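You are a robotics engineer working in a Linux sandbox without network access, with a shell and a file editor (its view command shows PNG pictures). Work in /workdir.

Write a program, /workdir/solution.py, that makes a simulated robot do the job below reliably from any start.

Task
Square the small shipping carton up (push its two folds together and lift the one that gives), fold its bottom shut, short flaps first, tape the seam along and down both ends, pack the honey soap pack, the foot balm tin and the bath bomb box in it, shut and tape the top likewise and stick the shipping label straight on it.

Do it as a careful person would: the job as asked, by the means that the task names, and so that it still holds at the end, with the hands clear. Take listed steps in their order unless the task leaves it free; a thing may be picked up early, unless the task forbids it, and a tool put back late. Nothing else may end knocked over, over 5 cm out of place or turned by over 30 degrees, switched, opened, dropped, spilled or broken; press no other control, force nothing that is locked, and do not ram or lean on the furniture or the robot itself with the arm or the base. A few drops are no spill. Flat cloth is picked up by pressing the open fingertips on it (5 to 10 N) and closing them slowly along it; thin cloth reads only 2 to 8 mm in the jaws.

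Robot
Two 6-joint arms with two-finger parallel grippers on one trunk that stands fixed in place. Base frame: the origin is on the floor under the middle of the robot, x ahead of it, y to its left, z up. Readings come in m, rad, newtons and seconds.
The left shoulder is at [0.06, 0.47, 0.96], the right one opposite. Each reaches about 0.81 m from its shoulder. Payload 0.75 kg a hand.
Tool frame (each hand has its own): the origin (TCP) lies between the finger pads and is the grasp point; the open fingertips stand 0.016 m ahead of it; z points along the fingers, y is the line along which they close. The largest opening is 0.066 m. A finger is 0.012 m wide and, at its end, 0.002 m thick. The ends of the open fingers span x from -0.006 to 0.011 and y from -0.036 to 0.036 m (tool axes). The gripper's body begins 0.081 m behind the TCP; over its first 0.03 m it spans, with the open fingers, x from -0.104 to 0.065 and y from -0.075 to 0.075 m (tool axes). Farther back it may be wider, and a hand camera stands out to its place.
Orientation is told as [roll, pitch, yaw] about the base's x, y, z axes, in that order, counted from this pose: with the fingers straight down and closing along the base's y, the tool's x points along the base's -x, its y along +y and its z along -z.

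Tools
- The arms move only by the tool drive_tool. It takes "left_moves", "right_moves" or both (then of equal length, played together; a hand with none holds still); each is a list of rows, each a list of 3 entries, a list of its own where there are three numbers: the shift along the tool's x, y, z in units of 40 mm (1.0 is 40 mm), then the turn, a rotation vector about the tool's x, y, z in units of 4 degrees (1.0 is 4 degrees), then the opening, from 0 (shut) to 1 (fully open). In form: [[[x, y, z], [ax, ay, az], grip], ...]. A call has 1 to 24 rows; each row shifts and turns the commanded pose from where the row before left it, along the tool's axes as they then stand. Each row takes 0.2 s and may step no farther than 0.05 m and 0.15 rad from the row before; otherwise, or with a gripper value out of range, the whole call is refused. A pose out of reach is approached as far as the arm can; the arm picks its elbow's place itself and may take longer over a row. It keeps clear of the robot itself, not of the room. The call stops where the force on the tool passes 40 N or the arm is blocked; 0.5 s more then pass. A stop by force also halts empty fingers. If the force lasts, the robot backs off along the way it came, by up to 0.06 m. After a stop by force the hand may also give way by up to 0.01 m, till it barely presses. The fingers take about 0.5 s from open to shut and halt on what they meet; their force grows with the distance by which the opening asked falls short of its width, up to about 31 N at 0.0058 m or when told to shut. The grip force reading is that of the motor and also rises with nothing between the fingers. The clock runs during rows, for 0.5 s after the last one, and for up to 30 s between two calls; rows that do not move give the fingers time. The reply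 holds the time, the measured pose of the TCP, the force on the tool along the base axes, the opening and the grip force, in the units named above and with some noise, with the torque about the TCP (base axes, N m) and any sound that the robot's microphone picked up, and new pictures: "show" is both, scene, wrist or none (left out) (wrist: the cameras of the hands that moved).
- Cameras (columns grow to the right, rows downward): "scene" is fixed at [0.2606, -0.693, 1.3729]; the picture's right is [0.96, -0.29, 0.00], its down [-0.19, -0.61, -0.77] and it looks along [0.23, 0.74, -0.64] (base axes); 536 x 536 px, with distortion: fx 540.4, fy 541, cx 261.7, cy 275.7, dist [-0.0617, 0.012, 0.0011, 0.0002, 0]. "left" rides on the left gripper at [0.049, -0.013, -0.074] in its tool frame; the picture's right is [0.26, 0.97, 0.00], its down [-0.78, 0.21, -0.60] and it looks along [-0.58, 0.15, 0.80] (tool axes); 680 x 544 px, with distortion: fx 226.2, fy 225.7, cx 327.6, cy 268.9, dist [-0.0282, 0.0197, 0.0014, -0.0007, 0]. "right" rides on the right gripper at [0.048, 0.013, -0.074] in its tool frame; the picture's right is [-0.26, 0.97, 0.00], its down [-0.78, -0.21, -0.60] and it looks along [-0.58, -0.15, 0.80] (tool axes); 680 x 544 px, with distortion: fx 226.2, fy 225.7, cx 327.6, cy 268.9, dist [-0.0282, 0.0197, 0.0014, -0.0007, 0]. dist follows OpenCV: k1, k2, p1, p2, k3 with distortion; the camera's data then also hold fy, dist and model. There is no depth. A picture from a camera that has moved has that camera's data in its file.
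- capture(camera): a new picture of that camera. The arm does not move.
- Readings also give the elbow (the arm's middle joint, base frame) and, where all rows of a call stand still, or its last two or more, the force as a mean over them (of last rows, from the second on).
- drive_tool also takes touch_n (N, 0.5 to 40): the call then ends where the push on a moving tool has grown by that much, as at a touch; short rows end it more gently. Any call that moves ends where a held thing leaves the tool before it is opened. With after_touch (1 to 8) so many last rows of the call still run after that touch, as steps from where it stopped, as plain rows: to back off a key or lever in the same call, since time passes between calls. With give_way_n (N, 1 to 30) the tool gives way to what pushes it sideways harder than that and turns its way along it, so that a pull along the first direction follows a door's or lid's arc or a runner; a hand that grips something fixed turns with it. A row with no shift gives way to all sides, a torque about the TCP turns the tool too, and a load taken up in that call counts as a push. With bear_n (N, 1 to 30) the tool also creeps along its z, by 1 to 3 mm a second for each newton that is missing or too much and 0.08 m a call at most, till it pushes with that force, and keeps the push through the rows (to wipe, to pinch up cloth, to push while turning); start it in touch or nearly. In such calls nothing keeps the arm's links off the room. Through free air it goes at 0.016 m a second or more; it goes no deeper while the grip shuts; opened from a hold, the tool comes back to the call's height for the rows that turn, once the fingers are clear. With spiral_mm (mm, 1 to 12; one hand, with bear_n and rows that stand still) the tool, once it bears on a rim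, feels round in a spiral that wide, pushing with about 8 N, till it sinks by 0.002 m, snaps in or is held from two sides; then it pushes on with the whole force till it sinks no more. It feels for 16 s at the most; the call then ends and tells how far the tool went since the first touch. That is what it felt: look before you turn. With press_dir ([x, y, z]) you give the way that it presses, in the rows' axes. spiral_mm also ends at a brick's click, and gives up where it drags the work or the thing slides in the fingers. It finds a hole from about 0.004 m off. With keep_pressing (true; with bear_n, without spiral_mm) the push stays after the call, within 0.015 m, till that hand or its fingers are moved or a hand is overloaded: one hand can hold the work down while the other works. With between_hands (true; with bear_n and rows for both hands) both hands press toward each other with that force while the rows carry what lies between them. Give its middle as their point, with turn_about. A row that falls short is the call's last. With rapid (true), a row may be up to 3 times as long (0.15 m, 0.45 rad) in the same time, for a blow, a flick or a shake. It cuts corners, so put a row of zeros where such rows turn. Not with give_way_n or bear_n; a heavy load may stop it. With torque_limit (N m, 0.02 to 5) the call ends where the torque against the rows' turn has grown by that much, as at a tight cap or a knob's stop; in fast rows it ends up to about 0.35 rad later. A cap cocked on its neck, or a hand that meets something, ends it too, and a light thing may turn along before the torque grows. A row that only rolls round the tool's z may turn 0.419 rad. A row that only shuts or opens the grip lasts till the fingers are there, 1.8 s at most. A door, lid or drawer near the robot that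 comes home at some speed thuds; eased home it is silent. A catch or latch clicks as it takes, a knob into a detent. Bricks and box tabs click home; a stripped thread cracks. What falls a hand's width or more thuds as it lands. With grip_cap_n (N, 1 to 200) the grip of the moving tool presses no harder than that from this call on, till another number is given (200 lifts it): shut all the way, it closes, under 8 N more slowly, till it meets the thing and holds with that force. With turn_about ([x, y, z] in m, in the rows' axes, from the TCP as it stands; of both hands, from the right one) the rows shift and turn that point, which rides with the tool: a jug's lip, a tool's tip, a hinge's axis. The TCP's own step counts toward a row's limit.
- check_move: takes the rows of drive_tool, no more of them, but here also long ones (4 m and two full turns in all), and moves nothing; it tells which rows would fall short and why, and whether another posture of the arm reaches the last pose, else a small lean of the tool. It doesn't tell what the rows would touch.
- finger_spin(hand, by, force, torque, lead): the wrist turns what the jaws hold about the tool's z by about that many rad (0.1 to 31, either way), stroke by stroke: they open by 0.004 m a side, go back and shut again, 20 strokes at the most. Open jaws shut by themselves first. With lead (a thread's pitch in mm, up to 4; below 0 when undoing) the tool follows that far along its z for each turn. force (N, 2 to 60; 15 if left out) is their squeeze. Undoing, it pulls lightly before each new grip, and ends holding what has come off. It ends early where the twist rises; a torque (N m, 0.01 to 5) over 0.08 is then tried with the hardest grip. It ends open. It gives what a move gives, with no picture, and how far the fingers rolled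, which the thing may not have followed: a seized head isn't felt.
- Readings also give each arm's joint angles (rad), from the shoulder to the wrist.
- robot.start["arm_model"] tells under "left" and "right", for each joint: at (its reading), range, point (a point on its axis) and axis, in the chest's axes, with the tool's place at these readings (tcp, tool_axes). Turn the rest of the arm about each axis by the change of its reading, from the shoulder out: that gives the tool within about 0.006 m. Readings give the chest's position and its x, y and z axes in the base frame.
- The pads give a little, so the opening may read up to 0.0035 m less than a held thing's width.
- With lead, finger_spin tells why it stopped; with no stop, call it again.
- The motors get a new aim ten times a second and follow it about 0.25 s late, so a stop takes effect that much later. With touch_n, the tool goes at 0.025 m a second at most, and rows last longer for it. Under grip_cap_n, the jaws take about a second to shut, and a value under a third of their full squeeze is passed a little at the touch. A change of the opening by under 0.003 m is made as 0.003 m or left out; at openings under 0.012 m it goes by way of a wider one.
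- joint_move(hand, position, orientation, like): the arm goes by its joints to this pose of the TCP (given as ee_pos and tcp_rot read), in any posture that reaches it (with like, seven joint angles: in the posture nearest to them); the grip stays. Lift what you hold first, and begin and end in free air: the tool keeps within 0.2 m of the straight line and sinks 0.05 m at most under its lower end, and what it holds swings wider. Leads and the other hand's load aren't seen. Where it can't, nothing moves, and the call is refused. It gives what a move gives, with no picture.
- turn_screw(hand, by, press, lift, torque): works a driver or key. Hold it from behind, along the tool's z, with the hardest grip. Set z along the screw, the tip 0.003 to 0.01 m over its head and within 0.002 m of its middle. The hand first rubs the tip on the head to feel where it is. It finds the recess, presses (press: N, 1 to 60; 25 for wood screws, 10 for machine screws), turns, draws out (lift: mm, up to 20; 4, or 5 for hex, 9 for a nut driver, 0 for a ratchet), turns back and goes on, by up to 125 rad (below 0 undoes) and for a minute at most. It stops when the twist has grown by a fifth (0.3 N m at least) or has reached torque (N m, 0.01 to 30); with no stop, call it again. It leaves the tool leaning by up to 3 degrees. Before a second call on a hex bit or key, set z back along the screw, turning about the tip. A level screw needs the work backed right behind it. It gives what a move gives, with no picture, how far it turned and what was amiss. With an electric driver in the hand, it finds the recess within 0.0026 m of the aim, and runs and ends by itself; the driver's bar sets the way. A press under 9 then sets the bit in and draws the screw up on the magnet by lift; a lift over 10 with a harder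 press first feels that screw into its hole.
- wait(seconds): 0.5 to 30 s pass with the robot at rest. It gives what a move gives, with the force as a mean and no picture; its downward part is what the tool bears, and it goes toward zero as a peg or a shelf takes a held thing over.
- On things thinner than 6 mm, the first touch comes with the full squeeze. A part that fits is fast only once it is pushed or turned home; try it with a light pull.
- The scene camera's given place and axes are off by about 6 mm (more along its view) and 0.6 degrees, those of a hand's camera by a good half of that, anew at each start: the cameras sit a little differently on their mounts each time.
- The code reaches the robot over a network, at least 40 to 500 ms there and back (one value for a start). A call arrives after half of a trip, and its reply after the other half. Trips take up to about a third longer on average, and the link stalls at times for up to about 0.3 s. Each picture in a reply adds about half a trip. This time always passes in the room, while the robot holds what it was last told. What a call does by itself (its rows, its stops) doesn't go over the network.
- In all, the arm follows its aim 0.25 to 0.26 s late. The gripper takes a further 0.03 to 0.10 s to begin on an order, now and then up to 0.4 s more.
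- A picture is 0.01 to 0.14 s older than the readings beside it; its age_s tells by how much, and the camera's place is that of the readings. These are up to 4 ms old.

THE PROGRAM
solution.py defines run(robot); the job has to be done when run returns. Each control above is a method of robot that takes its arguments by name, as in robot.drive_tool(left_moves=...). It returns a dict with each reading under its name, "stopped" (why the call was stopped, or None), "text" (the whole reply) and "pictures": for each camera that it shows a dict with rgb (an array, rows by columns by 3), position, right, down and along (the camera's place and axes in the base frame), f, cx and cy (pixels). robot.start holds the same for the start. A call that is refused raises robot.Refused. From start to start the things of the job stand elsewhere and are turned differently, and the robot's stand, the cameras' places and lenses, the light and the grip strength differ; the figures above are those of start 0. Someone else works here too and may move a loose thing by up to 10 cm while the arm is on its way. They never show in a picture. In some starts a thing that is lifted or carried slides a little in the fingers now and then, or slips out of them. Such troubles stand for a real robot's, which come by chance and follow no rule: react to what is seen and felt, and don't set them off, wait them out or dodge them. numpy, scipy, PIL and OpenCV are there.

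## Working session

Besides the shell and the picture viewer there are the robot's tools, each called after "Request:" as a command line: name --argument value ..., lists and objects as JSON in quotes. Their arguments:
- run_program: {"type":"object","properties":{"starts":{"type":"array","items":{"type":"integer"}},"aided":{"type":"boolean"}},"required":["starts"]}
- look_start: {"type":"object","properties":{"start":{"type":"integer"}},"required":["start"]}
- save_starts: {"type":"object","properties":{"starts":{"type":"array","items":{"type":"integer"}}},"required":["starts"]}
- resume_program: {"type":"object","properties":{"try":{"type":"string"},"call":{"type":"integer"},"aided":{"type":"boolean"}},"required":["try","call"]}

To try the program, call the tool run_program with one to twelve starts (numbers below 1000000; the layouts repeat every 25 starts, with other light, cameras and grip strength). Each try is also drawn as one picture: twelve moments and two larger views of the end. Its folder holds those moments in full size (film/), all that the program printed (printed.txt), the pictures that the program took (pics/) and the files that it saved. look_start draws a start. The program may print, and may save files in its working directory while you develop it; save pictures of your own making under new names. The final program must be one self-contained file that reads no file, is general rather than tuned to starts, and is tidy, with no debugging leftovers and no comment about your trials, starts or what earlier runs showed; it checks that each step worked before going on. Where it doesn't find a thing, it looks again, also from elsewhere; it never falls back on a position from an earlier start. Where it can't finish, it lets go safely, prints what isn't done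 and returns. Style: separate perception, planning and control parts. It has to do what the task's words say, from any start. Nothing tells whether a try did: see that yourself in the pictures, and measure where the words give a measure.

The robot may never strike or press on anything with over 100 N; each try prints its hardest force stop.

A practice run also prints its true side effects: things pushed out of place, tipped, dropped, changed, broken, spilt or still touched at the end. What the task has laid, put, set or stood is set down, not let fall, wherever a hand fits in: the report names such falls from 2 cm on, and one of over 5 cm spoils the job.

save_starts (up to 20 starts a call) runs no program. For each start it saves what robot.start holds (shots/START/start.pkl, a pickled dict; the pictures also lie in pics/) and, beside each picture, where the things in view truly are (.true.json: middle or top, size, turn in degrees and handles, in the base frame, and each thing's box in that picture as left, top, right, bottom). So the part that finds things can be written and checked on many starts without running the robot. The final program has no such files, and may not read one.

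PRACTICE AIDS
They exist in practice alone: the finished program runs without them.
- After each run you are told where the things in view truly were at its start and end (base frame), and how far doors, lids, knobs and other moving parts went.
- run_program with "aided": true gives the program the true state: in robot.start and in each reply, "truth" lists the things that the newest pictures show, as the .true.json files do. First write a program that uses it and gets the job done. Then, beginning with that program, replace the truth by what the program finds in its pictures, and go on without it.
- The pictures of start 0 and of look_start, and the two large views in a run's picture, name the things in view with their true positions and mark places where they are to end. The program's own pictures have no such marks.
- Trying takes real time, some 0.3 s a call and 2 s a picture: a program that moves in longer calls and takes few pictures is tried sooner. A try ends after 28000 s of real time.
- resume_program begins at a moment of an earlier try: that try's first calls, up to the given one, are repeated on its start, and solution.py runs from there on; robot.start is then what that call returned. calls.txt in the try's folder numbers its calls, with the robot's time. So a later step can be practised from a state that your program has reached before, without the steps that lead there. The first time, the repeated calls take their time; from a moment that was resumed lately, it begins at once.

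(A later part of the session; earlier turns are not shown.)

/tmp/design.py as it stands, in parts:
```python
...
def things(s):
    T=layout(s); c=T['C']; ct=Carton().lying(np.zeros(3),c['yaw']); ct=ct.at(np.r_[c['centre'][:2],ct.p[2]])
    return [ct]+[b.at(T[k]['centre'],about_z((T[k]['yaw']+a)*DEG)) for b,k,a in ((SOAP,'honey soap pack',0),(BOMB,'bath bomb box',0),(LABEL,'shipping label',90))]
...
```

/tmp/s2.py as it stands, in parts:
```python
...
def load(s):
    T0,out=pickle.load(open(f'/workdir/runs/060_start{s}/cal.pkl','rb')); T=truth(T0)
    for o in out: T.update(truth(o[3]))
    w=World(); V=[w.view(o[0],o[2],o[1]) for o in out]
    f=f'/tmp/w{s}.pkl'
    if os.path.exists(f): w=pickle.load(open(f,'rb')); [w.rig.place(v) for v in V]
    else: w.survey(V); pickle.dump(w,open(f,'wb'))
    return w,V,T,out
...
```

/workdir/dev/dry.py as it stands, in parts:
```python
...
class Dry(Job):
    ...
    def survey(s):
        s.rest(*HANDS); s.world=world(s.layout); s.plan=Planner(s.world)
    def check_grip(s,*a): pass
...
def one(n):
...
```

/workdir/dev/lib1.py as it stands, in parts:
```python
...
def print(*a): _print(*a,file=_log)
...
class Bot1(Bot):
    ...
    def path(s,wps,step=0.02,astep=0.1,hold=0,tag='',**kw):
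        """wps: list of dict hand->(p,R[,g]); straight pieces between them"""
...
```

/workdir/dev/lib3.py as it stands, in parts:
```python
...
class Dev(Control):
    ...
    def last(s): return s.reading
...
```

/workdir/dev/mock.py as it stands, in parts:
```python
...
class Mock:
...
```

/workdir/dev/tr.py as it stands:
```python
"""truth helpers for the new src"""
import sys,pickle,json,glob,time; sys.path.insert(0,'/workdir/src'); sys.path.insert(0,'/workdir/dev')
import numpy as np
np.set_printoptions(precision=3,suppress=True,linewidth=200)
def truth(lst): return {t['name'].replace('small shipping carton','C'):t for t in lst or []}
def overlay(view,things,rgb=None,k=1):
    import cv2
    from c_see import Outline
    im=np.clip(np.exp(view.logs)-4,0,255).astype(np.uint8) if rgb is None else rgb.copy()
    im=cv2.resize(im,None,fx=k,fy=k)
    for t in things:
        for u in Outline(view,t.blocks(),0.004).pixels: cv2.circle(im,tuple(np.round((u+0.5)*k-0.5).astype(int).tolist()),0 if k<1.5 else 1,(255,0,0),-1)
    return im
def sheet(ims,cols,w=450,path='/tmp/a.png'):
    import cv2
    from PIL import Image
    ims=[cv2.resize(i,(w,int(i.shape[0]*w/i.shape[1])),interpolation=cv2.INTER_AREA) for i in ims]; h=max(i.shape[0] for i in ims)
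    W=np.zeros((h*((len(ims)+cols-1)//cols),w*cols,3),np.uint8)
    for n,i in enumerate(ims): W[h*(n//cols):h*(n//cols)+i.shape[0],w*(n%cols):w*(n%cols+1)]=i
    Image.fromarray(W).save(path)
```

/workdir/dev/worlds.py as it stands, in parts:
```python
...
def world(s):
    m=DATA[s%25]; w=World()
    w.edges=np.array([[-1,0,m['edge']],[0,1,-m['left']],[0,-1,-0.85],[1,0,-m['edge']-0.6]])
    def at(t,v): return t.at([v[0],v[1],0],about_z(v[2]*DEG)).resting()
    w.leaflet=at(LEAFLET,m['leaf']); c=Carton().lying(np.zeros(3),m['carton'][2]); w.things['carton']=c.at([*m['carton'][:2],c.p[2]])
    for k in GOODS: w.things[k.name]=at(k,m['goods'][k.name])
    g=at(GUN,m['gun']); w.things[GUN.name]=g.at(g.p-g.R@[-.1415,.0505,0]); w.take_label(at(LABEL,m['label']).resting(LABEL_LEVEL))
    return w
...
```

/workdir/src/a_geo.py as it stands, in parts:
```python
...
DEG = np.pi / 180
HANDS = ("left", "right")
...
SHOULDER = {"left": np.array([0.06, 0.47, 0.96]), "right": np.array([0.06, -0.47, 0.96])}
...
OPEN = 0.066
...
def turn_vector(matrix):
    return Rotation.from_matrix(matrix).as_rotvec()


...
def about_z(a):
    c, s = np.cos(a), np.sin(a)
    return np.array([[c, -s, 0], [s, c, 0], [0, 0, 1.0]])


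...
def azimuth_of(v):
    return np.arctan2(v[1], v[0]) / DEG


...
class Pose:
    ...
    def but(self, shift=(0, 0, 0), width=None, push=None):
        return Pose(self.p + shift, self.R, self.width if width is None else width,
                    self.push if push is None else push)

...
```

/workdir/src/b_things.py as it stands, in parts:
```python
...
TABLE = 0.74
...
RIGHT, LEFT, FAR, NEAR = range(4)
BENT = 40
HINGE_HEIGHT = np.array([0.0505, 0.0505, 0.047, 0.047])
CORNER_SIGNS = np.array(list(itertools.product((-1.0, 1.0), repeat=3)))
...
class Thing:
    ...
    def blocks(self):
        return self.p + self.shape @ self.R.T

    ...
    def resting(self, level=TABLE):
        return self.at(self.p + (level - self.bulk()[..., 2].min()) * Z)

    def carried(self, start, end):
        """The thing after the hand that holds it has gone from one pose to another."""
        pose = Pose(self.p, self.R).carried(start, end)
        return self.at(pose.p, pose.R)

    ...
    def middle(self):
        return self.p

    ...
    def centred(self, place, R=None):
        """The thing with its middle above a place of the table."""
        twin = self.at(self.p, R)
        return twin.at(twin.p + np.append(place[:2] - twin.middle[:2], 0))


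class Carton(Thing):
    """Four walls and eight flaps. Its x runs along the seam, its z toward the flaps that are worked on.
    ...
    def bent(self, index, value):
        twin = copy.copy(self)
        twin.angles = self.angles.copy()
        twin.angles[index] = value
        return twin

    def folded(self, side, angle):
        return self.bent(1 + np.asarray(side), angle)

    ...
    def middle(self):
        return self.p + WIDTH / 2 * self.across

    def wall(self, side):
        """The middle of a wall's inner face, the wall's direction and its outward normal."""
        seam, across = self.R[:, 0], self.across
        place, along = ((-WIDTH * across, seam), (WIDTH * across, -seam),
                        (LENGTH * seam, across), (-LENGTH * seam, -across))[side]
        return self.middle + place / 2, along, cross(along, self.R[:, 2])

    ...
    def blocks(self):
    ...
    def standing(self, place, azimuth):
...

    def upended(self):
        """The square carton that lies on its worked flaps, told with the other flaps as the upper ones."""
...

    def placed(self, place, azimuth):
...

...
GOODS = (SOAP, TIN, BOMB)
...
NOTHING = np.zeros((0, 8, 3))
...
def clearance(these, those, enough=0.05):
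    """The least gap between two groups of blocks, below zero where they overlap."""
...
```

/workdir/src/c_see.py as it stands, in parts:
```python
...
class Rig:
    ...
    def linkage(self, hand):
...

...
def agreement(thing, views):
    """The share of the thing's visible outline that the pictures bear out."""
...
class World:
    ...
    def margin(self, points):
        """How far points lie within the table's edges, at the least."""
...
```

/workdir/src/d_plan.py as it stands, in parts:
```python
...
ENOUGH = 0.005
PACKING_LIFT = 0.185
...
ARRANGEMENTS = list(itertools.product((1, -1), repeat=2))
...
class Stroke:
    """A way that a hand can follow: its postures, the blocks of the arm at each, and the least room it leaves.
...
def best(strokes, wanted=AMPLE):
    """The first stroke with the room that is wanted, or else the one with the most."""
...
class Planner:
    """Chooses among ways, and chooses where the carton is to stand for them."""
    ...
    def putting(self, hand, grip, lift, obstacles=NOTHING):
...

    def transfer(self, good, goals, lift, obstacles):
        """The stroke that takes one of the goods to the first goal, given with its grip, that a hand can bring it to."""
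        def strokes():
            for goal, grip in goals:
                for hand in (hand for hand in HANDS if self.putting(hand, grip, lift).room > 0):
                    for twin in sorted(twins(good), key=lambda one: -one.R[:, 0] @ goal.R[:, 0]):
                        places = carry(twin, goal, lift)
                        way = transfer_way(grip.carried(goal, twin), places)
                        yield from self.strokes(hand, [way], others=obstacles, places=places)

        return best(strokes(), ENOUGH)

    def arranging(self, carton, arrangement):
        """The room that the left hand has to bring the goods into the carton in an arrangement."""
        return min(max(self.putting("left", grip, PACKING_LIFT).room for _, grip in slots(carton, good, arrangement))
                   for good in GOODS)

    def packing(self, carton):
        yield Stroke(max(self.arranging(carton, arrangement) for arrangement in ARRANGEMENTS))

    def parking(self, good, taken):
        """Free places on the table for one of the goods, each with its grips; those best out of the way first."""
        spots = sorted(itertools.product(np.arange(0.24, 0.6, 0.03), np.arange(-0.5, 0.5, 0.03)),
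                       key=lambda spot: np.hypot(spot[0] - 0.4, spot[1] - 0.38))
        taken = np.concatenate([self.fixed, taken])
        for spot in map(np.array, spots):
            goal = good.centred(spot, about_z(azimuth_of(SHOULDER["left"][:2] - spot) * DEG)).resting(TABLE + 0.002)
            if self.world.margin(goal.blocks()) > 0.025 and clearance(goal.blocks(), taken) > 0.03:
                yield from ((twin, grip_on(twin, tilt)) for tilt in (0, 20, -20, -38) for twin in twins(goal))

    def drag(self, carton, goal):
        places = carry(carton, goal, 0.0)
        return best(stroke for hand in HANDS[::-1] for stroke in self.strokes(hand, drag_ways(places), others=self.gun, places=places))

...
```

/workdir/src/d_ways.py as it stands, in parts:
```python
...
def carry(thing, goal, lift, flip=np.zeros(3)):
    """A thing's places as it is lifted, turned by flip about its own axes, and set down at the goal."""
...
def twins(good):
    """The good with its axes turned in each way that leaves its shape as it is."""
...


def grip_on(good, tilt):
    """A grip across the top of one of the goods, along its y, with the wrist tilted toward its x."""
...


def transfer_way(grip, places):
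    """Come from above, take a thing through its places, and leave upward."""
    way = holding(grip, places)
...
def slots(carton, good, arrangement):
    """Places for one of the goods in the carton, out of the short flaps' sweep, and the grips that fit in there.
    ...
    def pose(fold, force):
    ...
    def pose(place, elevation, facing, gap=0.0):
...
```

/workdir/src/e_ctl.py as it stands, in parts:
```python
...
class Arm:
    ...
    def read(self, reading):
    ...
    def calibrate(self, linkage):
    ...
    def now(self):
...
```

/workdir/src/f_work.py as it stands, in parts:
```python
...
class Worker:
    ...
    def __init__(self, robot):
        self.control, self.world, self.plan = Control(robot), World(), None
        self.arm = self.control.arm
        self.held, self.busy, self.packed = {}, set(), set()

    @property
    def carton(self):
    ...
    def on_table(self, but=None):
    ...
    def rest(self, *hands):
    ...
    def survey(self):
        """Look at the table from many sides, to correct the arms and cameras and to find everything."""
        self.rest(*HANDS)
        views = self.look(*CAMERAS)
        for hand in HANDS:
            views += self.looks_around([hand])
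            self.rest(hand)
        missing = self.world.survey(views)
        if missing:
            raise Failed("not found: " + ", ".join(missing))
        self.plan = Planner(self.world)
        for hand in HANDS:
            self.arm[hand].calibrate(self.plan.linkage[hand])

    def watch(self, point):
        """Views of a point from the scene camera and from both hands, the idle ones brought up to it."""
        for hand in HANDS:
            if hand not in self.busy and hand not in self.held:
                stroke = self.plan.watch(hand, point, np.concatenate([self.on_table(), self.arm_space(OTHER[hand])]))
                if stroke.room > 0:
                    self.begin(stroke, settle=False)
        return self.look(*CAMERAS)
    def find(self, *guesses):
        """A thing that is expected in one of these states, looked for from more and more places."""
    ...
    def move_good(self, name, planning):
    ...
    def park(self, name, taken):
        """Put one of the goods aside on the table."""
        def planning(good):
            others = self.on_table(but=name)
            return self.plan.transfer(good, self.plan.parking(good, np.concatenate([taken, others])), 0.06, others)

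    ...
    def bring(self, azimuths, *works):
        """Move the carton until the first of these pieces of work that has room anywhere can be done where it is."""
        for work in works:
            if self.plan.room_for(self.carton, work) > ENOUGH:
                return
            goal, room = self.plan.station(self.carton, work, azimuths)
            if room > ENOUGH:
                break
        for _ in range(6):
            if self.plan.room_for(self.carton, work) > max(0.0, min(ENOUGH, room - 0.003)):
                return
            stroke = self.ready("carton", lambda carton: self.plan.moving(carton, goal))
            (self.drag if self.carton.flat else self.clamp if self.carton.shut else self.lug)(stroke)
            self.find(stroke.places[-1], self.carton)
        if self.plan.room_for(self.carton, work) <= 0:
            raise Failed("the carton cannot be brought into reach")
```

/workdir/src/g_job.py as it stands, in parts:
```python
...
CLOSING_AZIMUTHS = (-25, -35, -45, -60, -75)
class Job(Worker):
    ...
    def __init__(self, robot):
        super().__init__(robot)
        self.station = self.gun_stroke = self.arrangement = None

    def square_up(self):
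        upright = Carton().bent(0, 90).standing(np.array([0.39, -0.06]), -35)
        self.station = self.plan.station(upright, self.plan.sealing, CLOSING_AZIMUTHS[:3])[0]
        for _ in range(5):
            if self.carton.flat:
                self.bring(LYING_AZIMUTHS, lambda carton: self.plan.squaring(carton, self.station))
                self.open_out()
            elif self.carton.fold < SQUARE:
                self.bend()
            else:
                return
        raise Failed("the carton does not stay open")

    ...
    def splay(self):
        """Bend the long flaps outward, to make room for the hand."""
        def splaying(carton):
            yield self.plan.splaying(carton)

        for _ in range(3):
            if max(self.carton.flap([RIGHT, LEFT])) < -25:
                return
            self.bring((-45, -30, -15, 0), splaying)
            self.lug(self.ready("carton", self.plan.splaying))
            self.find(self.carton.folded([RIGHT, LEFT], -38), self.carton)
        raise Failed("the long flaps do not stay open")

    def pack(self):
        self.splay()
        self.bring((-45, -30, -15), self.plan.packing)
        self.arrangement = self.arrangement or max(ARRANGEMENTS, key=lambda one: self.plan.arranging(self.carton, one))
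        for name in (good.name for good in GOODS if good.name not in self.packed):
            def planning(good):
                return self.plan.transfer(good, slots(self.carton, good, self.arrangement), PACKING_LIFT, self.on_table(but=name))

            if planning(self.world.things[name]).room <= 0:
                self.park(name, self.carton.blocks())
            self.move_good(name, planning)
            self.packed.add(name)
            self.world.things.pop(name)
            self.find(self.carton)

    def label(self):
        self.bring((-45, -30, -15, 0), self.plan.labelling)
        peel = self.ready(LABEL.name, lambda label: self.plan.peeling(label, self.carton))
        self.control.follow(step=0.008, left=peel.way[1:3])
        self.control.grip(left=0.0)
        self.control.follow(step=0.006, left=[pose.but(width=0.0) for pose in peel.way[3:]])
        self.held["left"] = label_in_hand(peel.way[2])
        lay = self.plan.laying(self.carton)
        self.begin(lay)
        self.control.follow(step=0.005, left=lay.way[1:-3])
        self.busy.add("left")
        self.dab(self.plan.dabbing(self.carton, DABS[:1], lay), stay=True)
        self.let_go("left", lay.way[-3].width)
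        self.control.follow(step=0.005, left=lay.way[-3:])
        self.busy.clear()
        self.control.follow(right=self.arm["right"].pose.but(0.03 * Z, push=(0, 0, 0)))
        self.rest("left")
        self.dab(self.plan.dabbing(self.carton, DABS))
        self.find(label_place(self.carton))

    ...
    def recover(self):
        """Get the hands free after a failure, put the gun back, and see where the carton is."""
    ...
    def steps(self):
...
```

```bash
cd /workdir; python3 - <<'E'
s=open('src/d_plan.py').read()
old=s[s.index('    def arranging'):s.index('    def parking')]
new='''    def arranging(self, carton, arrangement):
        """The room that the left hand has to bring the goods into the carton in an arrangement."""
        return min(max(self.putting("left", grip, PACKING_LIFT).room for _, grip in slots(carton, good, arrangement))
                   for good in GOODS)

    def arrangement(self, carton):
        return max(ARRANGEMENTS, key=lambda one: self.arranging(carton, one))

    def packing(self, carton):
        yield Stroke(self.arranging(carton, self.arrangement(carton)))

    def packing_in(self, good, carton, arrangement, others=NOTHING):
        return self.transfer(good, slots(carton, good, arrangement), PACKING_LIFT, np.concatenate([carton.blocks(), others]))

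'''
s=s.replace(old,new)
old=s[s.index('    def parking'):s.index('    def drag')]
new='''    def parking(self, good, taken, carton):
        """Free places, each with its grips, from which one of the goods can be packed into a carton later."""
        spots = sorted(itertools.product(np.arange(0.22, 0.62, 0.025), np.arange(-0.1, 0.55, 0.025)),
                       key=lambda spot: np.hypot(spot[0] - 0.38, spot[1] - 0.4))
        taken, arrangement = np.concatenate([self.fixed, taken]), self.arrangement(carton)
        for spot in map(np.array, spots):
            goal = good.centred(spot, about_z(azimuth_of(SHOULDER["left"][:2] - spot) * DEG)).resting(TABLE + 0.002)
            if (self.world.margin(goal.blocks()) > 0.02 and clearance(goal.blocks(), taken) > 0.025
                    and self.packing_in(goal, carton, arrangement).room > ENOUGH):
                yield from ((twin, grip_on(twin, tilt)) for tilt in (0, 20, -20, -38) for twin in twins(goal))

'''
s=s.replace(old,new)
s=s.replace('''        def strokes():
            for goal, grip in goals:
                for hand in (hand for hand in HANDS if self.putting(hand, grip, lift).room > 0):
                    for twin in sorted(twins(good), key=lambda one: -one.R[:, 0] @ goal.R[:, 0]):
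                        places = carry(twin, goal, lift)
                        way = transfer_way(grip.carried(goal, twin), places)
                        yield from self.strokes(hand, [way], others=obstacles, places=places)

        return best(strokes(), ENOUGH)''','''        picks = {}

        def strokes():
            for (goal, grip), hand in ((pair, hand) for pair in itertools.islice(goals, 400) for hand in HANDS):
                if self.putting(hand, grip, lift, obstacles).room <= 0:
                    continue
                for k, twin in sorted(enumerate(twins(good)), key=lambda one: -one[1].R[:, 0] @ goal.R[:, 0]):
                    pick = grip.carried(goal, twin)
                    key = hand, k, round(pick.R[2, 0], 2)
                    if key not in picks:
                        picks[key] = self.putting(hand, pick.but(width=OPEN), lift, obstacles).room
                    if picks[key] > 0:
                        places = carry(twin, goal, lift)
                        yield from self.strokes(hand, [transfer_way(pick, places)], others=obstacles, places=places)

        return best(strokes(), ENOUGH)''')
open('src/d_plan.py','w').write(s)

s=open('src/f_work.py').read()
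s=s.replace('''self.plan.parking(good, np.concatenate([taken, others])), 0.06, others)''','''self.plan.parking(good, np.concatenate([taken, others]), self.packing_station), 0.06, others)''')
s=s.replace('''            return self.plan.transfer(good, self.plan.parking(good, np.concatenate([taken, others]), self.packing_station), 0.06, others)''','''            spots = self.plan.parking(good, np.concatenate([taken, others]), self.packing_station)
            return self.plan.transfer(good, spots, 0.06, others)''')
s=s.replace('''        self.held, self.busy, self.packed = {}, set(), set()
''','''        self.held, self.busy, self.packed = {}, set(), set()
        self.sealing_station = self.packing_station = None
''')
s=s.replace('''            self.arm[hand].calibrate(self.plan.linkage[hand])
''','''            self.arm[hand].calibrate(self.plan.linkage[hand])
        self.choose_stations()

    def choose_stations(self):
        tube = Carton().bent(0, 90).standing(np.array([0.39, -0.06]), -35)
        self.sealing_station = self.plan.station(tube, self.plan.sealing, (-25, -35, -45))[0]
        open_box = self.sealing_station.folded(range(4), 90).upended().folded([RIGHT, LEFT], SPLAYED)
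        self.packing_station = self.plan.station(open_box, self.plan.packing, (-45, -30, -15))[0]
''')
s=s.replace('''            if room > ENOUGH:
                break
        for _ in range(6):
''','''            if room > ENOUGH:
                break
        self.bring_to(goal, work, room)

    def bring_to(self, goal, work, room):
        """Move the carton toward a goal until a piece of work has nearly the room that it has there."""
        for _ in range(6):
''')
open('src/f_work.py','w').write(s)
s=open('src/b_things.py').read()
s=s.replace("BENT = 40\n","BENT, SPLAYED = 40, -38\n")
open('src/b_things.py','w').write(s)

s=open('src/g_job.py').read()
s=s.replace('''        upright = Carton().bent(0, 90).standing(np.array([0.39, -0.06]), -35)
        self.station = self.plan.station(upright, self.plan.sealing, CLOSING_AZIMUTHS[:3])[0]
''','').replace("self.station = self.gun_stroke","self.gun_stroke").replace("self.station","self.sealing_station").replace("[RIGHT, LEFT], -38)","[RIGHT, LEFT], SPLAYED)")
old=s[s.index('    def pack(self)'):s.index('    def label(self)')]
new='''    def pack(self):
        self.splay()
        station = self.carton.placed(self.packing_station.middle, self.packing_station.azimuth)
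        self.arrangement = self.arrangement or self.plan.arrangement(station)
        names = [good.name for good in GOODS if good.name not in self.packed]
        for name in names:
            if self.plan.packing_in(self.world.things[name], station, self.arrangement).room <= ENOUGH:
                self.park(name, station.blocks())

        def packing(carton):
            yield Stroke(self.plan.arranging(carton, self.arrangement))
            yield from (self.plan.packing_in(self.world.things[name], carton, self.arrangement) for name in names)

        self.bring_to(station, packing, ENOUGH)
        for name in names:
            def planning(good):
                return self.plan.packing_in(good, self.carton, self.arrangement, self.on_table(but=name))

            if planning(self.world.things[name]).room <= 0:
                self.park(name, self.carton.blocks())
            self.move_good(name, planning)
            self.packed.add(name)
            self.world.things.pop(name)
            self.find(self.carton)

'''
s=s.replace(old,new)
open('src/g_job.py','w').write(s)
s=open('dev/dry.py').read()
s=s.replace("s.plan=Planner(s.world)","s.plan=Planner(s.world); s.choose_stations()")
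open('dev/dry.py','w').write(s)
E
export OMP_NUM_THREADS=1; time timeout 570 python3 dev/dry.py 2 0 11 23 18 21
```

```text
2 FAIL pack the goods: Failed('the work is out of reach') make_way:121 < ready:135 < take:151 < move_good:170 < park:187 < park:13 < pack:199 carton(0.40 +0.04 -45) cpu 8 sim 543 calls 254 pics 86 | drag(0.44 -0.16 -80) park foot(0.37 +0.40 +167) park bath(0.44 +0.37 +166) | lug(0.40 -0.08 -45) | | | | clamp(0.40 -0.08 -115) | lug(0.40 +0.04 -45) two(0.40 +0.04 -45)
11 FAIL tape the seam of the bottom: Failed('the left hand cannot reach [ 0.333 -0.02   0.995]') row:83 < follow:129 < tape:163 carton(0.39 -0.06 -35) cpu 5 sim 346 calls 165 pics 59 | drag(0.36 -0.24 -90) park foot(0.37 +0.40 +167) | lug(0.39 -0.06 -35) | | |
0 OK cpu 23 sim 1144 calls 538 pics 178 | drag(0.48 -0.12 -100) park foot(0.39 +0.40 -162) park hone(0.42 +0.50 -175) | lug(0.45 +0.03 -70) | lug(0.47 -0.03 -39) | | | clamp(0.47 -0.03 -109) | lug(0.48 -0.08 -30) two(0.48 -0.08 -30) park hone(0.42 +0.50 -175) park bath(0.47 +0.37 +167) lug(0.48 +0.12 -45) park bath(0.39 +0.30 +63) | lug(0.47 -0.03 -39) | | | | |
23 FAIL pack the goods: Failed('the work is out of reach') make_way:121 < ready:135 < bring_to:232 < bring:225 < splay:187 < pack:193 carton(0.32 -0.12 -115) cpu 25 sim 569 calls 263 pics 92 | park hone(0.42 +0.40 +169) park foot(0.32 +0.40 +165) park bath(0.47 +0.47 -179) drag(0.32 -0.00 -100) | lug(0.34 +0.15 -70) | lug(0.33 +0.01 -70) lug(0.32 -0.12 -45) | | | clamp(0.32 -0.12 -115) |
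18 FAIL turn the carton over: Failed('the work is out of reach') make_way:121 < ready:135 < take:151 < move_good:170 < park:187 < park:13 < make_way:126 < ready:135 < turn_over:175 carton(0.40 -0.12 -65) cpu 17 sim 492 calls 231 pics 80 | park foot(0.37 +0.30 +151) drag(0.40 -0.20 -80) park bath(0.54 +0.30 +161) | lug(0.38 -0.05 -110) | lug(0.41 -0.08 -45) | | | clamp(0.40 -0.12 -65)
21 FAIL pack the goods: Failed('the work is out of reach') make_way:121 < ready:135 < take:151 < move_good:170 < park:187 < park:13 < pack:199 carton(0.50 -0.08 -14) cpu 10 sim 568 calls 267 pics 92 | park bath(0.42 +0.42 +173) | lug(0.48 -0.11 -102) | lug(0.48 -0.04 -75) | lug(0.50 -0.07 -43) | | park hone(0.44 +0.32 +159) clamp(0.50 -0.07 -113) | lug(0.50 -0.08 -14) two(0.50 -0.08 -14)
real	0m49.515s
user	1m28.845s
sys	0m0.160s
```

```bash
cd /workdir; df -h . | tail -1; ls runs/060_start*/ | head -20; ls runs/058_start2/pics | head -8; head -5 runs/058_start2/calls.txt; tail -3 runs/058_start2/calls.txt; cat runs/058_start2/pics/001*.json | head -c 900; sed -n 1,9p dev/lib1.py; python3 - <<'E'
import pickle,glob
f=glob.glob('/workdir/runs/060*/cal.pkl')[0]; t,out=pickle.load(open(f,'rb'))
print([ (x['name'],list(x)) for x in out[3][3]][:30])
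E
```

```text
/dev/vda        252G  2.3G   79G   3% /
runs/060_start11/:
cal.pkl
calls.txt
film
film.png
log.txt
pics
printed.txt
solution.py

runs/060_start18/:
cal.pkl
calls.txt
film
film.png
log.txt
pics
printed.txt
solution.py

321_scene.json
321_scene.png
327_scene.json
327_scene.png
329_scene.json
329_scene.png
331_scene.json
331_scene.png
1 2.2 s joint_move
2 5.4 s joint_move
3 6.8 s drive_tool
4 9.0 s drive_tool
5 11.3 s drive_tool
282 519.5 s drive_tool
283 520.5 s drive_tool
284 520.7 s capture
from lib0 import *
import warnings; warnings.filterwarnings('ignore')
import lib0
_log=open('log.txt','a',buffering=1)
_print=print
def print(*a): _print(*a,file=_log)
lib0.print=print
np.set_printoptions(precision=4,suppress=True,linewidth=200)
def slerp(Ra,Rb,t): return Ra@rot(rv(Ra.T@Rb)*t)
[('small shipping carton', ['name', 'centre', 'size', 'yaw', 'tilt', 'foot_top_z']), ('honey soap pack', ['name', 'centre', 'size', 'yaw', 'tilt', 'foot_top_z']), ('small shipping carton inside', ['name', 'top', 'size', 'yaw']), ('foot balm tin', ['name', 'centre', 'size', 'yaw', 'tilt', 'foot_top_z']), ('bath bomb box', ['name', 'centre', 'size', 'yaw', 'tilt', 'foot_top_z']), ('shipping label', ['name', 'centre', 'size', 'yaw', 'tilt', 'foot_top_z']), ('small shipping carton right bottom flap', ['name', 'centre', 'handles', 'moves', 'axis', 'pivot', 'now', 'shut_open']), ('label feeder', ['name', 'centre', 'size', 'yaw', 'tilt', 'foot_top_z']), ('small shipping carton back bottom flap', ['name', 'centre', 'handles', 'moves', 'axis', 'pivot', 'now', 'shut_open']), ('small shipping carton back wall', ['name', 'centre', 'moves', 'axis', 'pivot', 'now', 'shut_open']), ('small shipping carton left bottom flap', ['name', 'centre', 'handles', 'moves', 'axis', 'pivot', 'now', 'shut_open']),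 ('small shipping carton back top flap', ['name', 'centre', 'handles', 'moves', 'axis', 'pivot', 'now', 'shut_open']), ('blue tape gun', ['name', 'centre', 'size', 'yaw', 'tilt', 'foot_top_z', 'handles']), ('small shipping carton front bottom flap', ['name', 'centre', 'handles', 'moves', 'axis', 'pivot', 'now', 'shut_open'])]cat: 'runs/058_start2/pics/001*.json': No such file or directory
```

```bash
cd /workdir; cat > dev/devjob.py <<'E'
"""the real Job with logging against the truth, checkpoints and a stop"""
import sys,os,glob,pickle,time,traceback,warnings; warnings.filterwarnings('ignore')
sys.path.insert(0,'/workdir/dev')
from tr import truth
import f_work,g_job,c_see,e_ctl
from g_job import *
_log=open('log.txt','a',buffering=1)
def log(*a): print(*a,file=_log)
def mm(v): return '['+' '.join('%.0f'%x for x in np.atleast_1d(v)*1e3)+']'
def ints(v): return '['+' '.join('%.0f'%x for x in np.atleast_1d(v))+']'
class Spy:
    def __init__(s,robot): s.robot=robot; s.start=robot.start; s.Refused=robot.Refused; s.n=0; s.time=robot.start['time']; s.truth={}; s.last=robot.start
    def __getattr__(s,name):
        def call(**k):
            r=getattr(s.robot,name)(**k); s.n+=1
            if 'time' in r: s.time=r['time']; s.last=r
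            if name=='capture': s.truth.update(truth(r.get('truth')))
            else: s.truth={}
            if r.get('heard'): log('      heard',r['heard'],'#%d'%s.n)
            if r.get('stopped'): log('      STOP',r['stopped'],'#%d'%s.n)
            return r
        return call
NAMES={'tape gun':'blue tape gun','label':'shipping label'}
def against(thing,T):
    if thing is None: return 'None'
    if thing.name!='carton':
        t=T.get(NAMES.get(thing.name,thing.name)); p=thing.p+(thing.R@[-.1415,.0505,0] if thing.name==GUN.name else 0)
        o=f'{thing.name[:9]} {mm(p)} {azimuth_of(thing.R[:,0]):.0f}'
        return o+(f" err{mm(p-t['centre'])} yaw {t['yaw']} tilt {t['tilt']}" if t else '')
    o=f'carton {mm(thing.middle)} az{thing.azimuth:.1f} {ints(thing.angles[:5])}'
    C=thing.blocks().mean(1); W=[np.array(t['centre']) for k,t in T.items() if k=='C' or k.endswith(' wall')]
    if W:
        E=np.array([C[np.linalg.norm(C[:4]-w,axis=1).argmin()]-w for w in W]); o+=f' err{mm(E.mean(0))}~{np.linalg.norm(E-E.mean(0),axis=1).max()*1e3:.0f}'
        A={}
        for k,t in T.items():
            if k.endswith(' flap'):
                H=[thing.wall(i)[0]+s*HINGE_HEIGHT[i]*thing.R[:,2] for s in (1,-1) for i in range(4)]
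                A[int(np.linalg.norm(np.array(H)-t['pivot'],axis=1).argmin())]=t['now']
        g=lambda r:' '.join('%.0f'%A[i] if i in A else '?' for i in r)
        o+=f" true fold {T.get('C left wall',{}).get('now','?')} [{g(range(4))}] [{g(range(4,8))}] yaw {T.get('C',{}).get('yaw','?')} tilt {T.get('C',{}).get('tilt','?')}"
    return o
class DevControl(Control):
    verbose=False
    def tell(s,tag,hands):
        o=f'    {tag} #{s.robot.n}'
        for h in hands:
            a=s.arm[h]; o+=f' {h[0].upper()}{mm(a.now.p)} lag{mm(a.lag)} a{np.linalg.norm(turn_vector(a.now.R.T@a.pose.R))/DEG:.1f} w{a.width*1e3:.1f} F{ints(a.force)}'
        log(o)
    def follow(s,step=0.02,angle=0.1,hold=0,**ways):
        super().follow(step,angle,hold,**ways); f=sys._getframe(1)
        while f.f_code.co_name in ('follow','grip','pinch') : f=f.f_back
        if f.f_code.co_name not in ('begin','settle','press'): s.tell(f'{f.f_code.co_name}:{f.f_lineno}',ways)
    def press(s,*a,**k):
        r=super().press(*a,**k); s.tell('press '+' '.join(mm(v) for v in r.values()),k); return r
class DevJob(Job):
    def __init__(s,robot):
        f_work.Control=DevControl; super().__init__(Spy(robot)); s.spy=s.control.robot
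        def wrap_(mod,name):
            real=getattr(c_see,name)
            def call(*a):
                t0=time.process_time(); r=real(*a); views=a[-1]
                shown=r.carried(ORIGIN,a[1]) if name=='gun_in_view' else r
                log(f'  {name} #{s.spy.n} t{s.spy.time:.0f}',against(shown,s.spy.truth),'' if r is None else f'agree {agreement(shown,views):.2f}',f'{time.process_time()-t0:.0f}s')
                if r is None: log('     expected',against(a[0][0] if name=='locate' else a[0],s.spy.truth))
                with open('looks.pkl','ab') as f: pickle.dump((name,s.spy.n,a[:-1],[(v.camera,v.q,v.call,v.table_hue) for v in views],s.world.rig.errors,dict(s.spy.truth),r),f)
                return r
            setattr(mod,name,call)
        wrap_(f_work,'locate'); wrap_(f_work,'confirm'); wrap_(g_job,'gun_in_view')
    def look(s,*cameras):
        views=super().look(*cameras)
        for k,v in enumerate(views): v.call=s.spy.n-len(views)+1+k
        return views
    def survey(s):
        super().survey(); T=truth(s.spy.start.get('truth'))
        for t in s.world.things.values(): log('  ',against(t,T))
        log('   edge %.2f leaflet'%-s.world.margin(np.array([0.0,-0.1,0])),mm(s.world.leaflet.p),'offsets',(s.world.rig.errors[[*range(6),*range(18,24)]]/DEG).round(1),'seal',mm(s.sealing_station.middle[:2]),round(s.sealing_station.azimuth),'pack',mm(s.packing_station.middle[:2]),round(s.packing_station.azimuth))
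    def ready(s,name,planning):
        k=super().ready(name,planning); log(f'  ready for {sys._getframe(1).f_code.co_name} #{s.spy.n} {k.hand} room {k.room*1e3:.0f}',(f'to {mm(k.places[-1].middle)} {azimuth_of(k.places[-1].R[:,0]):.0f}' if k.places else '')); return k
    def save(s,k):
        state={n:v for n,v in vars(s).items() if n not in ('control','spy')}
        with open('state.pkl','ab') as f: pickle.dump((s.spy.n,s.spy.time,s.spy.last['right_ee_pos'],s.spy.last['left_ee_pos'],k,state),f)
    def restore(s):
        st=s.spy.start
        for name in sorted(glob.glob('/workdir/runs/*/state.pkl'),reverse=True):
            with open(name,'rb') as f:
                while True:
                    try: n,t,r,l,k,state=pickle.load(f)
                    except Exception: break
                    if -0.06<st['time']-t<8 and np.allclose(r,st['right_ee_pos'],atol=1e-3) and np.allclose(l,st['left_ee_pos'],atol=1e-3):
                        vars(s).update(state); s.control.arm=s.arm; s.spy.n=n; s.plan=Planner(s.world); log('restored',name,n,k); return k
        raise RuntimeError('no checkpoint')
def go(robot,stop=None,tries=2,job=DevJob):
    j=job(robot); first=j.restore() if robot.start['time']>0 else 0; words=''
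    try:
        for k,(words,step) in list(enumerate(j.steps()))[first:]:
            if k: j.save(k)
            if k==stop: break
            log(f'== {k} {words} #{j.spy.n} t{j.spy.time:.0f} cpu{time.process_time():.0f}')
            for attempt in range(tries):
                try:
                    if attempt: j.recover()
                    step(); break
                except Failed as e:
                    log('!! FAILED',e,' < '.join(f'{x.name}:{x.lineno}' for x in traceback.extract_tb(e.__traceback__)[:0:-1]),f'#{j.spy.n}')
            else: print('gave up at',words); break
        log(f'== end #{j.spy.n} t{j.spy.time:.0f} cpu{time.process_time():.0f}')
    except Exception: log(traceback.format_exc()); print('crash at',words)
E
cat > solution.py <<'E'
import os,sys
os.environ['OMP_NUM_THREADS']=os.environ['OPENBLAS_NUM_THREADS']='1'
sys.path.insert(0,'/workdir/dev')
import devjob
def run(robot): devjob.go(robot,stop=3,tries=1)
E
cd /tmp && python3 -c "
import sys; sys.path.insert(0,'/workdir/dev')
import devjob
from mock import Mock
m=Mock(2); j=devjob.DevJob(m); m.control=j.control; j.rest('left'); j.save(1); print('ok')"
```

```text
Traceback (most recent call last):
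  File "<string>", line 5, in <module>
    m=Mock(2); j=devjob.DevJob(m); m.control=j.control; j.rest('left'); j.save(1); print('ok')
                                                                        ~~~~~~^^^
  File "/workdir/dev/devjob.py", line 81, in save
    with open('state.pkl','ab') as f: pickle.dump((s.spy.n,s.spy.time,s.spy.last['right_ee_pos'],s.spy.last['left_ee_pos'],k,state),f)
                                                                      ~~~~~~~~~~^^^^^^^^^^^^^^^^
KeyError: 'right_ee_pos'
```

Request:
run_program --starts '[2,0]' --aided true

```text
start 2: the program ran to its end; ended at 292 s after 201 calls; force stops 0; side effects: none; picture: runs/061_start2/film.png
truly, at the start (base frame, m): small shipping carton middle [0.445, -0.145, 0.742], turned -90.0 degrees; honey soap pack middle [0.461, 0.181, 0.754], turned 15.0 degrees; small shipping carton inside top [0.4, -0.145, 0.818], turned -90.0 degrees; foot balm tin middle [0.426, 0.086, 0.756], turned -16.0 degrees; bath bomb box middle [0.329, 0.103, 0.761], turned 121.0 degrees; shipping label middle [0.585, 0.125, 0.815], turned -90.0 degrees; small shipping carton left bottom flap middle [0.36, -0.11, 0.748], turned to 0.0 degrees (shut 90.0, open 0.0); small shipping carton front bottom flap middle [0.356, -0.145, 0.742], turned to 0.0 degrees (shut 90.0, open 0.0); small shipping carton back bottom flap middle [0.356, -0.295, 0.751], turned to 0.0 degrees (shut 90.0, open 0.0); small shipping carton left wall middle [0.445, -0.11, 0.748], turned to 2.0 degrees (shut 90.0, open 0.0); small shipping carton back wall middle [0.445, -0.295, 0.751], turned to 178.0 degrees (shut 90.0, open 0.0); label feeder middle [0.611, 0.125, 0.777], turned -90.0 degrees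; small shipping carton left top flap middle [0.53, -0.11, 0.748], turned to 0.0 degrees (shut 90.0, open 0.0); small shipping carton front top flap middle [0.534, -0.145, 0.742], turned to 0.0 degrees (shut 90.0, open 0.0); small shipping carton back top flap middle [0.534, -0.295, 0.751], turned to 0.0 degrees (shut 90.0, open 0.0)
truly, at the end (base frame, m): honey soap pack middle [0.462, 0.256, 0.754], turned 5.0 degrees; small shipping carton inside top [0.357, 0.108, 0.818], turned -84.0 degrees; foot balm tin middle [0.369, 0.4, 0.756], turned -26.0 degrees; bath bomb box middle [0.444, 0.375, 0.761], turned 77.0 degrees; shipping label middle [0.585, 0.125, 0.815], turned -90.0 degrees; small shipping carton back bottom flap middle [0.327, -0.028, 0.817], turned to 0.0 degrees (shut 90.0, open 0.0); small shipping carton back wall middle [0.415, -0.018, 0.817], turned to 151.7 degrees (shut 90.0, open 0.0); small shipping carton back top flap middle [0.504, -0.009, 0.817], turned to 0.0 degrees (shut 90.0, open 0.0); small shipping carton right bottom flap middle [0.336, -0.072, 0.778], turned to 0.0 degrees (shut 90.0, open 0.0); small shipping carton right wall middle [0.42, -0.063, 0.778], turned to 28.3 degrees (shut 90.0, open 0.0); small shipping carton left bottom flap middle [0.312, 0.149, 0.781], turned to 0.0 degrees (shut 90.0, open 0.0); small shipping carton left wall middle [0.397, 0.158, 0.781], turned to 28.3 degrees (shut 90.0, open 0.0); small shipping carton front bottom flap middle [0.313, 0.104, 0.742], turned to 0.5 degrees (shut 90.0, open 0.0); small shipping carton right top flap middle [0.505, -0.054, 0.778], turned to 0.0 degrees (shut 90.0, open 0.0); small shipping carton left top flap middle [0.481, 0.167, 0.781], turned to 0.0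 degrees (shut 90.0, open 0.0); small shipping carton front top flap middle [0.49, 0.122, 0.742], turned to 0.2 degrees (shut 90.0, open 0.0)
truly, parts that move: small shipping carton left bottom flap turns from 90 (shut) to 0 (open) degrees: 0 at the start, 0 to 0 on the way, 0 at the end; small shipping carton front bottom flap turns from 90 (shut) to 0 (open) degrees: 0 at the start, 0 to 0.5 on the way, 0.5 at the end; small shipping carton back bottom flap turns from 90 (shut) to 0 (open) degrees: 0 at the start, 0 to 0 on the way, 0 at the end; small shipping carton left wall turns from 90 (shut) to 0 (open) degrees: 2 at the start, 2 to 83.9 on the way, 28.3 at the end; small shipping carton back wall turns from 90 (shut) to 0 (open) degrees: 178 at the start, 96.1 to 178 on the way, 151.7 at the end; small shipping carton left top flap turns from 90 (shut) to 0 (open) degrees: 0 at the start, 0 to 0 on the way, 0 at the end; small shipping carton front top flap turns from 90 (shut) to 0 (open) degrees: 0 at the start, 0 to 0.2 on the way, 0.2 at the end; small shipping carton back top flap turns from 90 (shut) to 0 (open) degrees: 0 at the start, 0 to 0 on the way, 0 at the end
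gave up at square the carton up

start 0: the program ran to its end; ended at 221 s after 171 calls; force stops 0; side effects: none; picture: runs/061_start0/film.png
truly, at the start (base frame, m): small shipping carton middle [0.489, -0.068, 0.742], turned -96.0 degrees; honey soap pack middle [0.422, 0.128, 0.754], turned -180.0 degrees; small shipping carton inside top [0.445, -0.063, 0.818], turned -96.0 degrees; foot balm tin middle [0.593, 0.111, 0.756], turned -70.0 degrees; bath bomb box middle [0.514, 0.258, 0.761], turned 99.0 degrees; shipping label middle [0.625, 0.243, 0.815], turned -98.0 degrees; small shipping carton front bottom flap middle [0.401, -0.058, 0.742], turned to 0.0 degrees (shut 90.0, open 0.0); small shipping carton back bottom flap middle [0.385, -0.207, 0.751], turned to 0.0 degrees (shut 90.0, open 0.0); small shipping carton left bottom flap middle [0.409, -0.024, 0.748], turned to 0.0 degrees (shut 90.0, open 0.0); label feeder middle [0.651, 0.239, 0.777], turned -98.0 degrees; small shipping carton right bottom flap middle [0.385, -0.243, 0.744], turned to -0.0 degrees (shut 90.0, open 0.0); small shipping carton left wall middle [0.493, -0.033, 0.748], turned to 2.0 degrees (shut 90.0, open 0.0); small shipping carton back wall middle [0.474, -0.217, 0.751], turned to 178.0 degrees (shut 90.0, open 0.0); small shipping carton right wall middle [0.47, -0.252, 0.744], turned to 2.0 degrees (shut 90.0, open 0.0); small shipping carton left top flap middle [0.578, -0.042, 0.748], turned to 0.0 degrees (shut 90.0, open 0.0); small shipping carton front top flap middle [0.578, -0.077, 0.742], turned to 0.0 degrees (shut 90.0, open 0.0)
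truly, at the end (base frame, m): small shipping carton middle [0.501, -0.01, 0.742], turned -92.0 degrees; honey soap pack middle [0.421, 0.136, 0.754], turned 179.0 degrees; foot balm tin middle [0.376, 0.402, 0.756], turned -62.0 degrees; bath bomb box middle [0.514, 0.258, 0.761], turned 99.0 degrees; shipping label middle [0.625, 0.243, 0.815], turned -98.0 degrees; small shipping carton back bottom flap middle [0.411, -0.045, 0.89], turned to 0.0 degrees (shut 90.0, open 0.0); small shipping carton back wall middle [0.5, -0.048, 0.89], turned to 105.0 degrees (shut 90.0, open 0.0); small shipping carton left bottom flap middle [0.42, 0.085, 0.816], turned to 1.4 degrees (shut 90.0, open 0.0); small shipping carton right bottom flap middle [0.411, -0.138, 0.815], turned to 0.0 degrees (shut 90.0, open 0.0); small shipping carton left wall middle [0.505, 0.083, 0.817], turned to 75.0 degrees (shut 90.0, open 0.0); small shipping carton right wall middle [0.496, -0.141, 0.816], turned to 75.0 degrees (shut 90.0, open 0.0); small shipping carton back top flap middle [0.588, -0.052, 0.89], turned to 0.0 degrees (shut 90.0, open 0.0); small shipping carton right top flap middle [0.581, -0.144, 0.815], turned to -0.0 degrees (shut 90.0, open 0.0); small shipping carton left top flap middle [0.59, 0.079, 0.817], turned to 0.0 degrees (shut 90.0, open 0.0); small shipping carton front bottom flap middle [0.412, -0.006, 0.742], turned to 0.2 degrees (shut 90.0, open 0.0); label feeder middle [0.651, 0.239, 0.777], turned -98.0 degrees
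truly, parts that move: small shipping carton front bottom flap turns from 90 (shut) to 0 (open) degrees: 0 at the start, 0 to 0.2 on the way, 0.2 at the end; small shipping carton back bottom flap turns from 90 (shut) to 0 (open) degrees: 0 at the start, 0 to 0 on the way, 0 at the end; small shipping carton left bottom flap turns from 90 (shut) to 0 (open) degrees: 0 at the start, 0 to 1.4 on the way, 1.4 at the end; small shipping carton right bottom flap turns from 90 (shut) to 0 (open) degrees: -0 at the start, -0 to -0 on the way, 0 at the end; small shipping carton left wall turns from 90 (shut) to 0 (open) degrees: 2 at the start, 2 to 88.6 on the way, 75 at the end; small shipping carton back wall turns from 90 (shut) to 0 (open) degrees: 178 at the start, 91.4 to 178 on the way, 105 at the end; small shipping carton right wall turns from 90 (shut) to 0 (open) degrees: 2 at the start, 2 to 88.6 on the way, 75 at the end; small shipping carton left top flap turns from 90 (shut) to 0 (open) degrees: 0 at the start, 0 to 0 on the way, 0 at the end
gave up at stand it up
```

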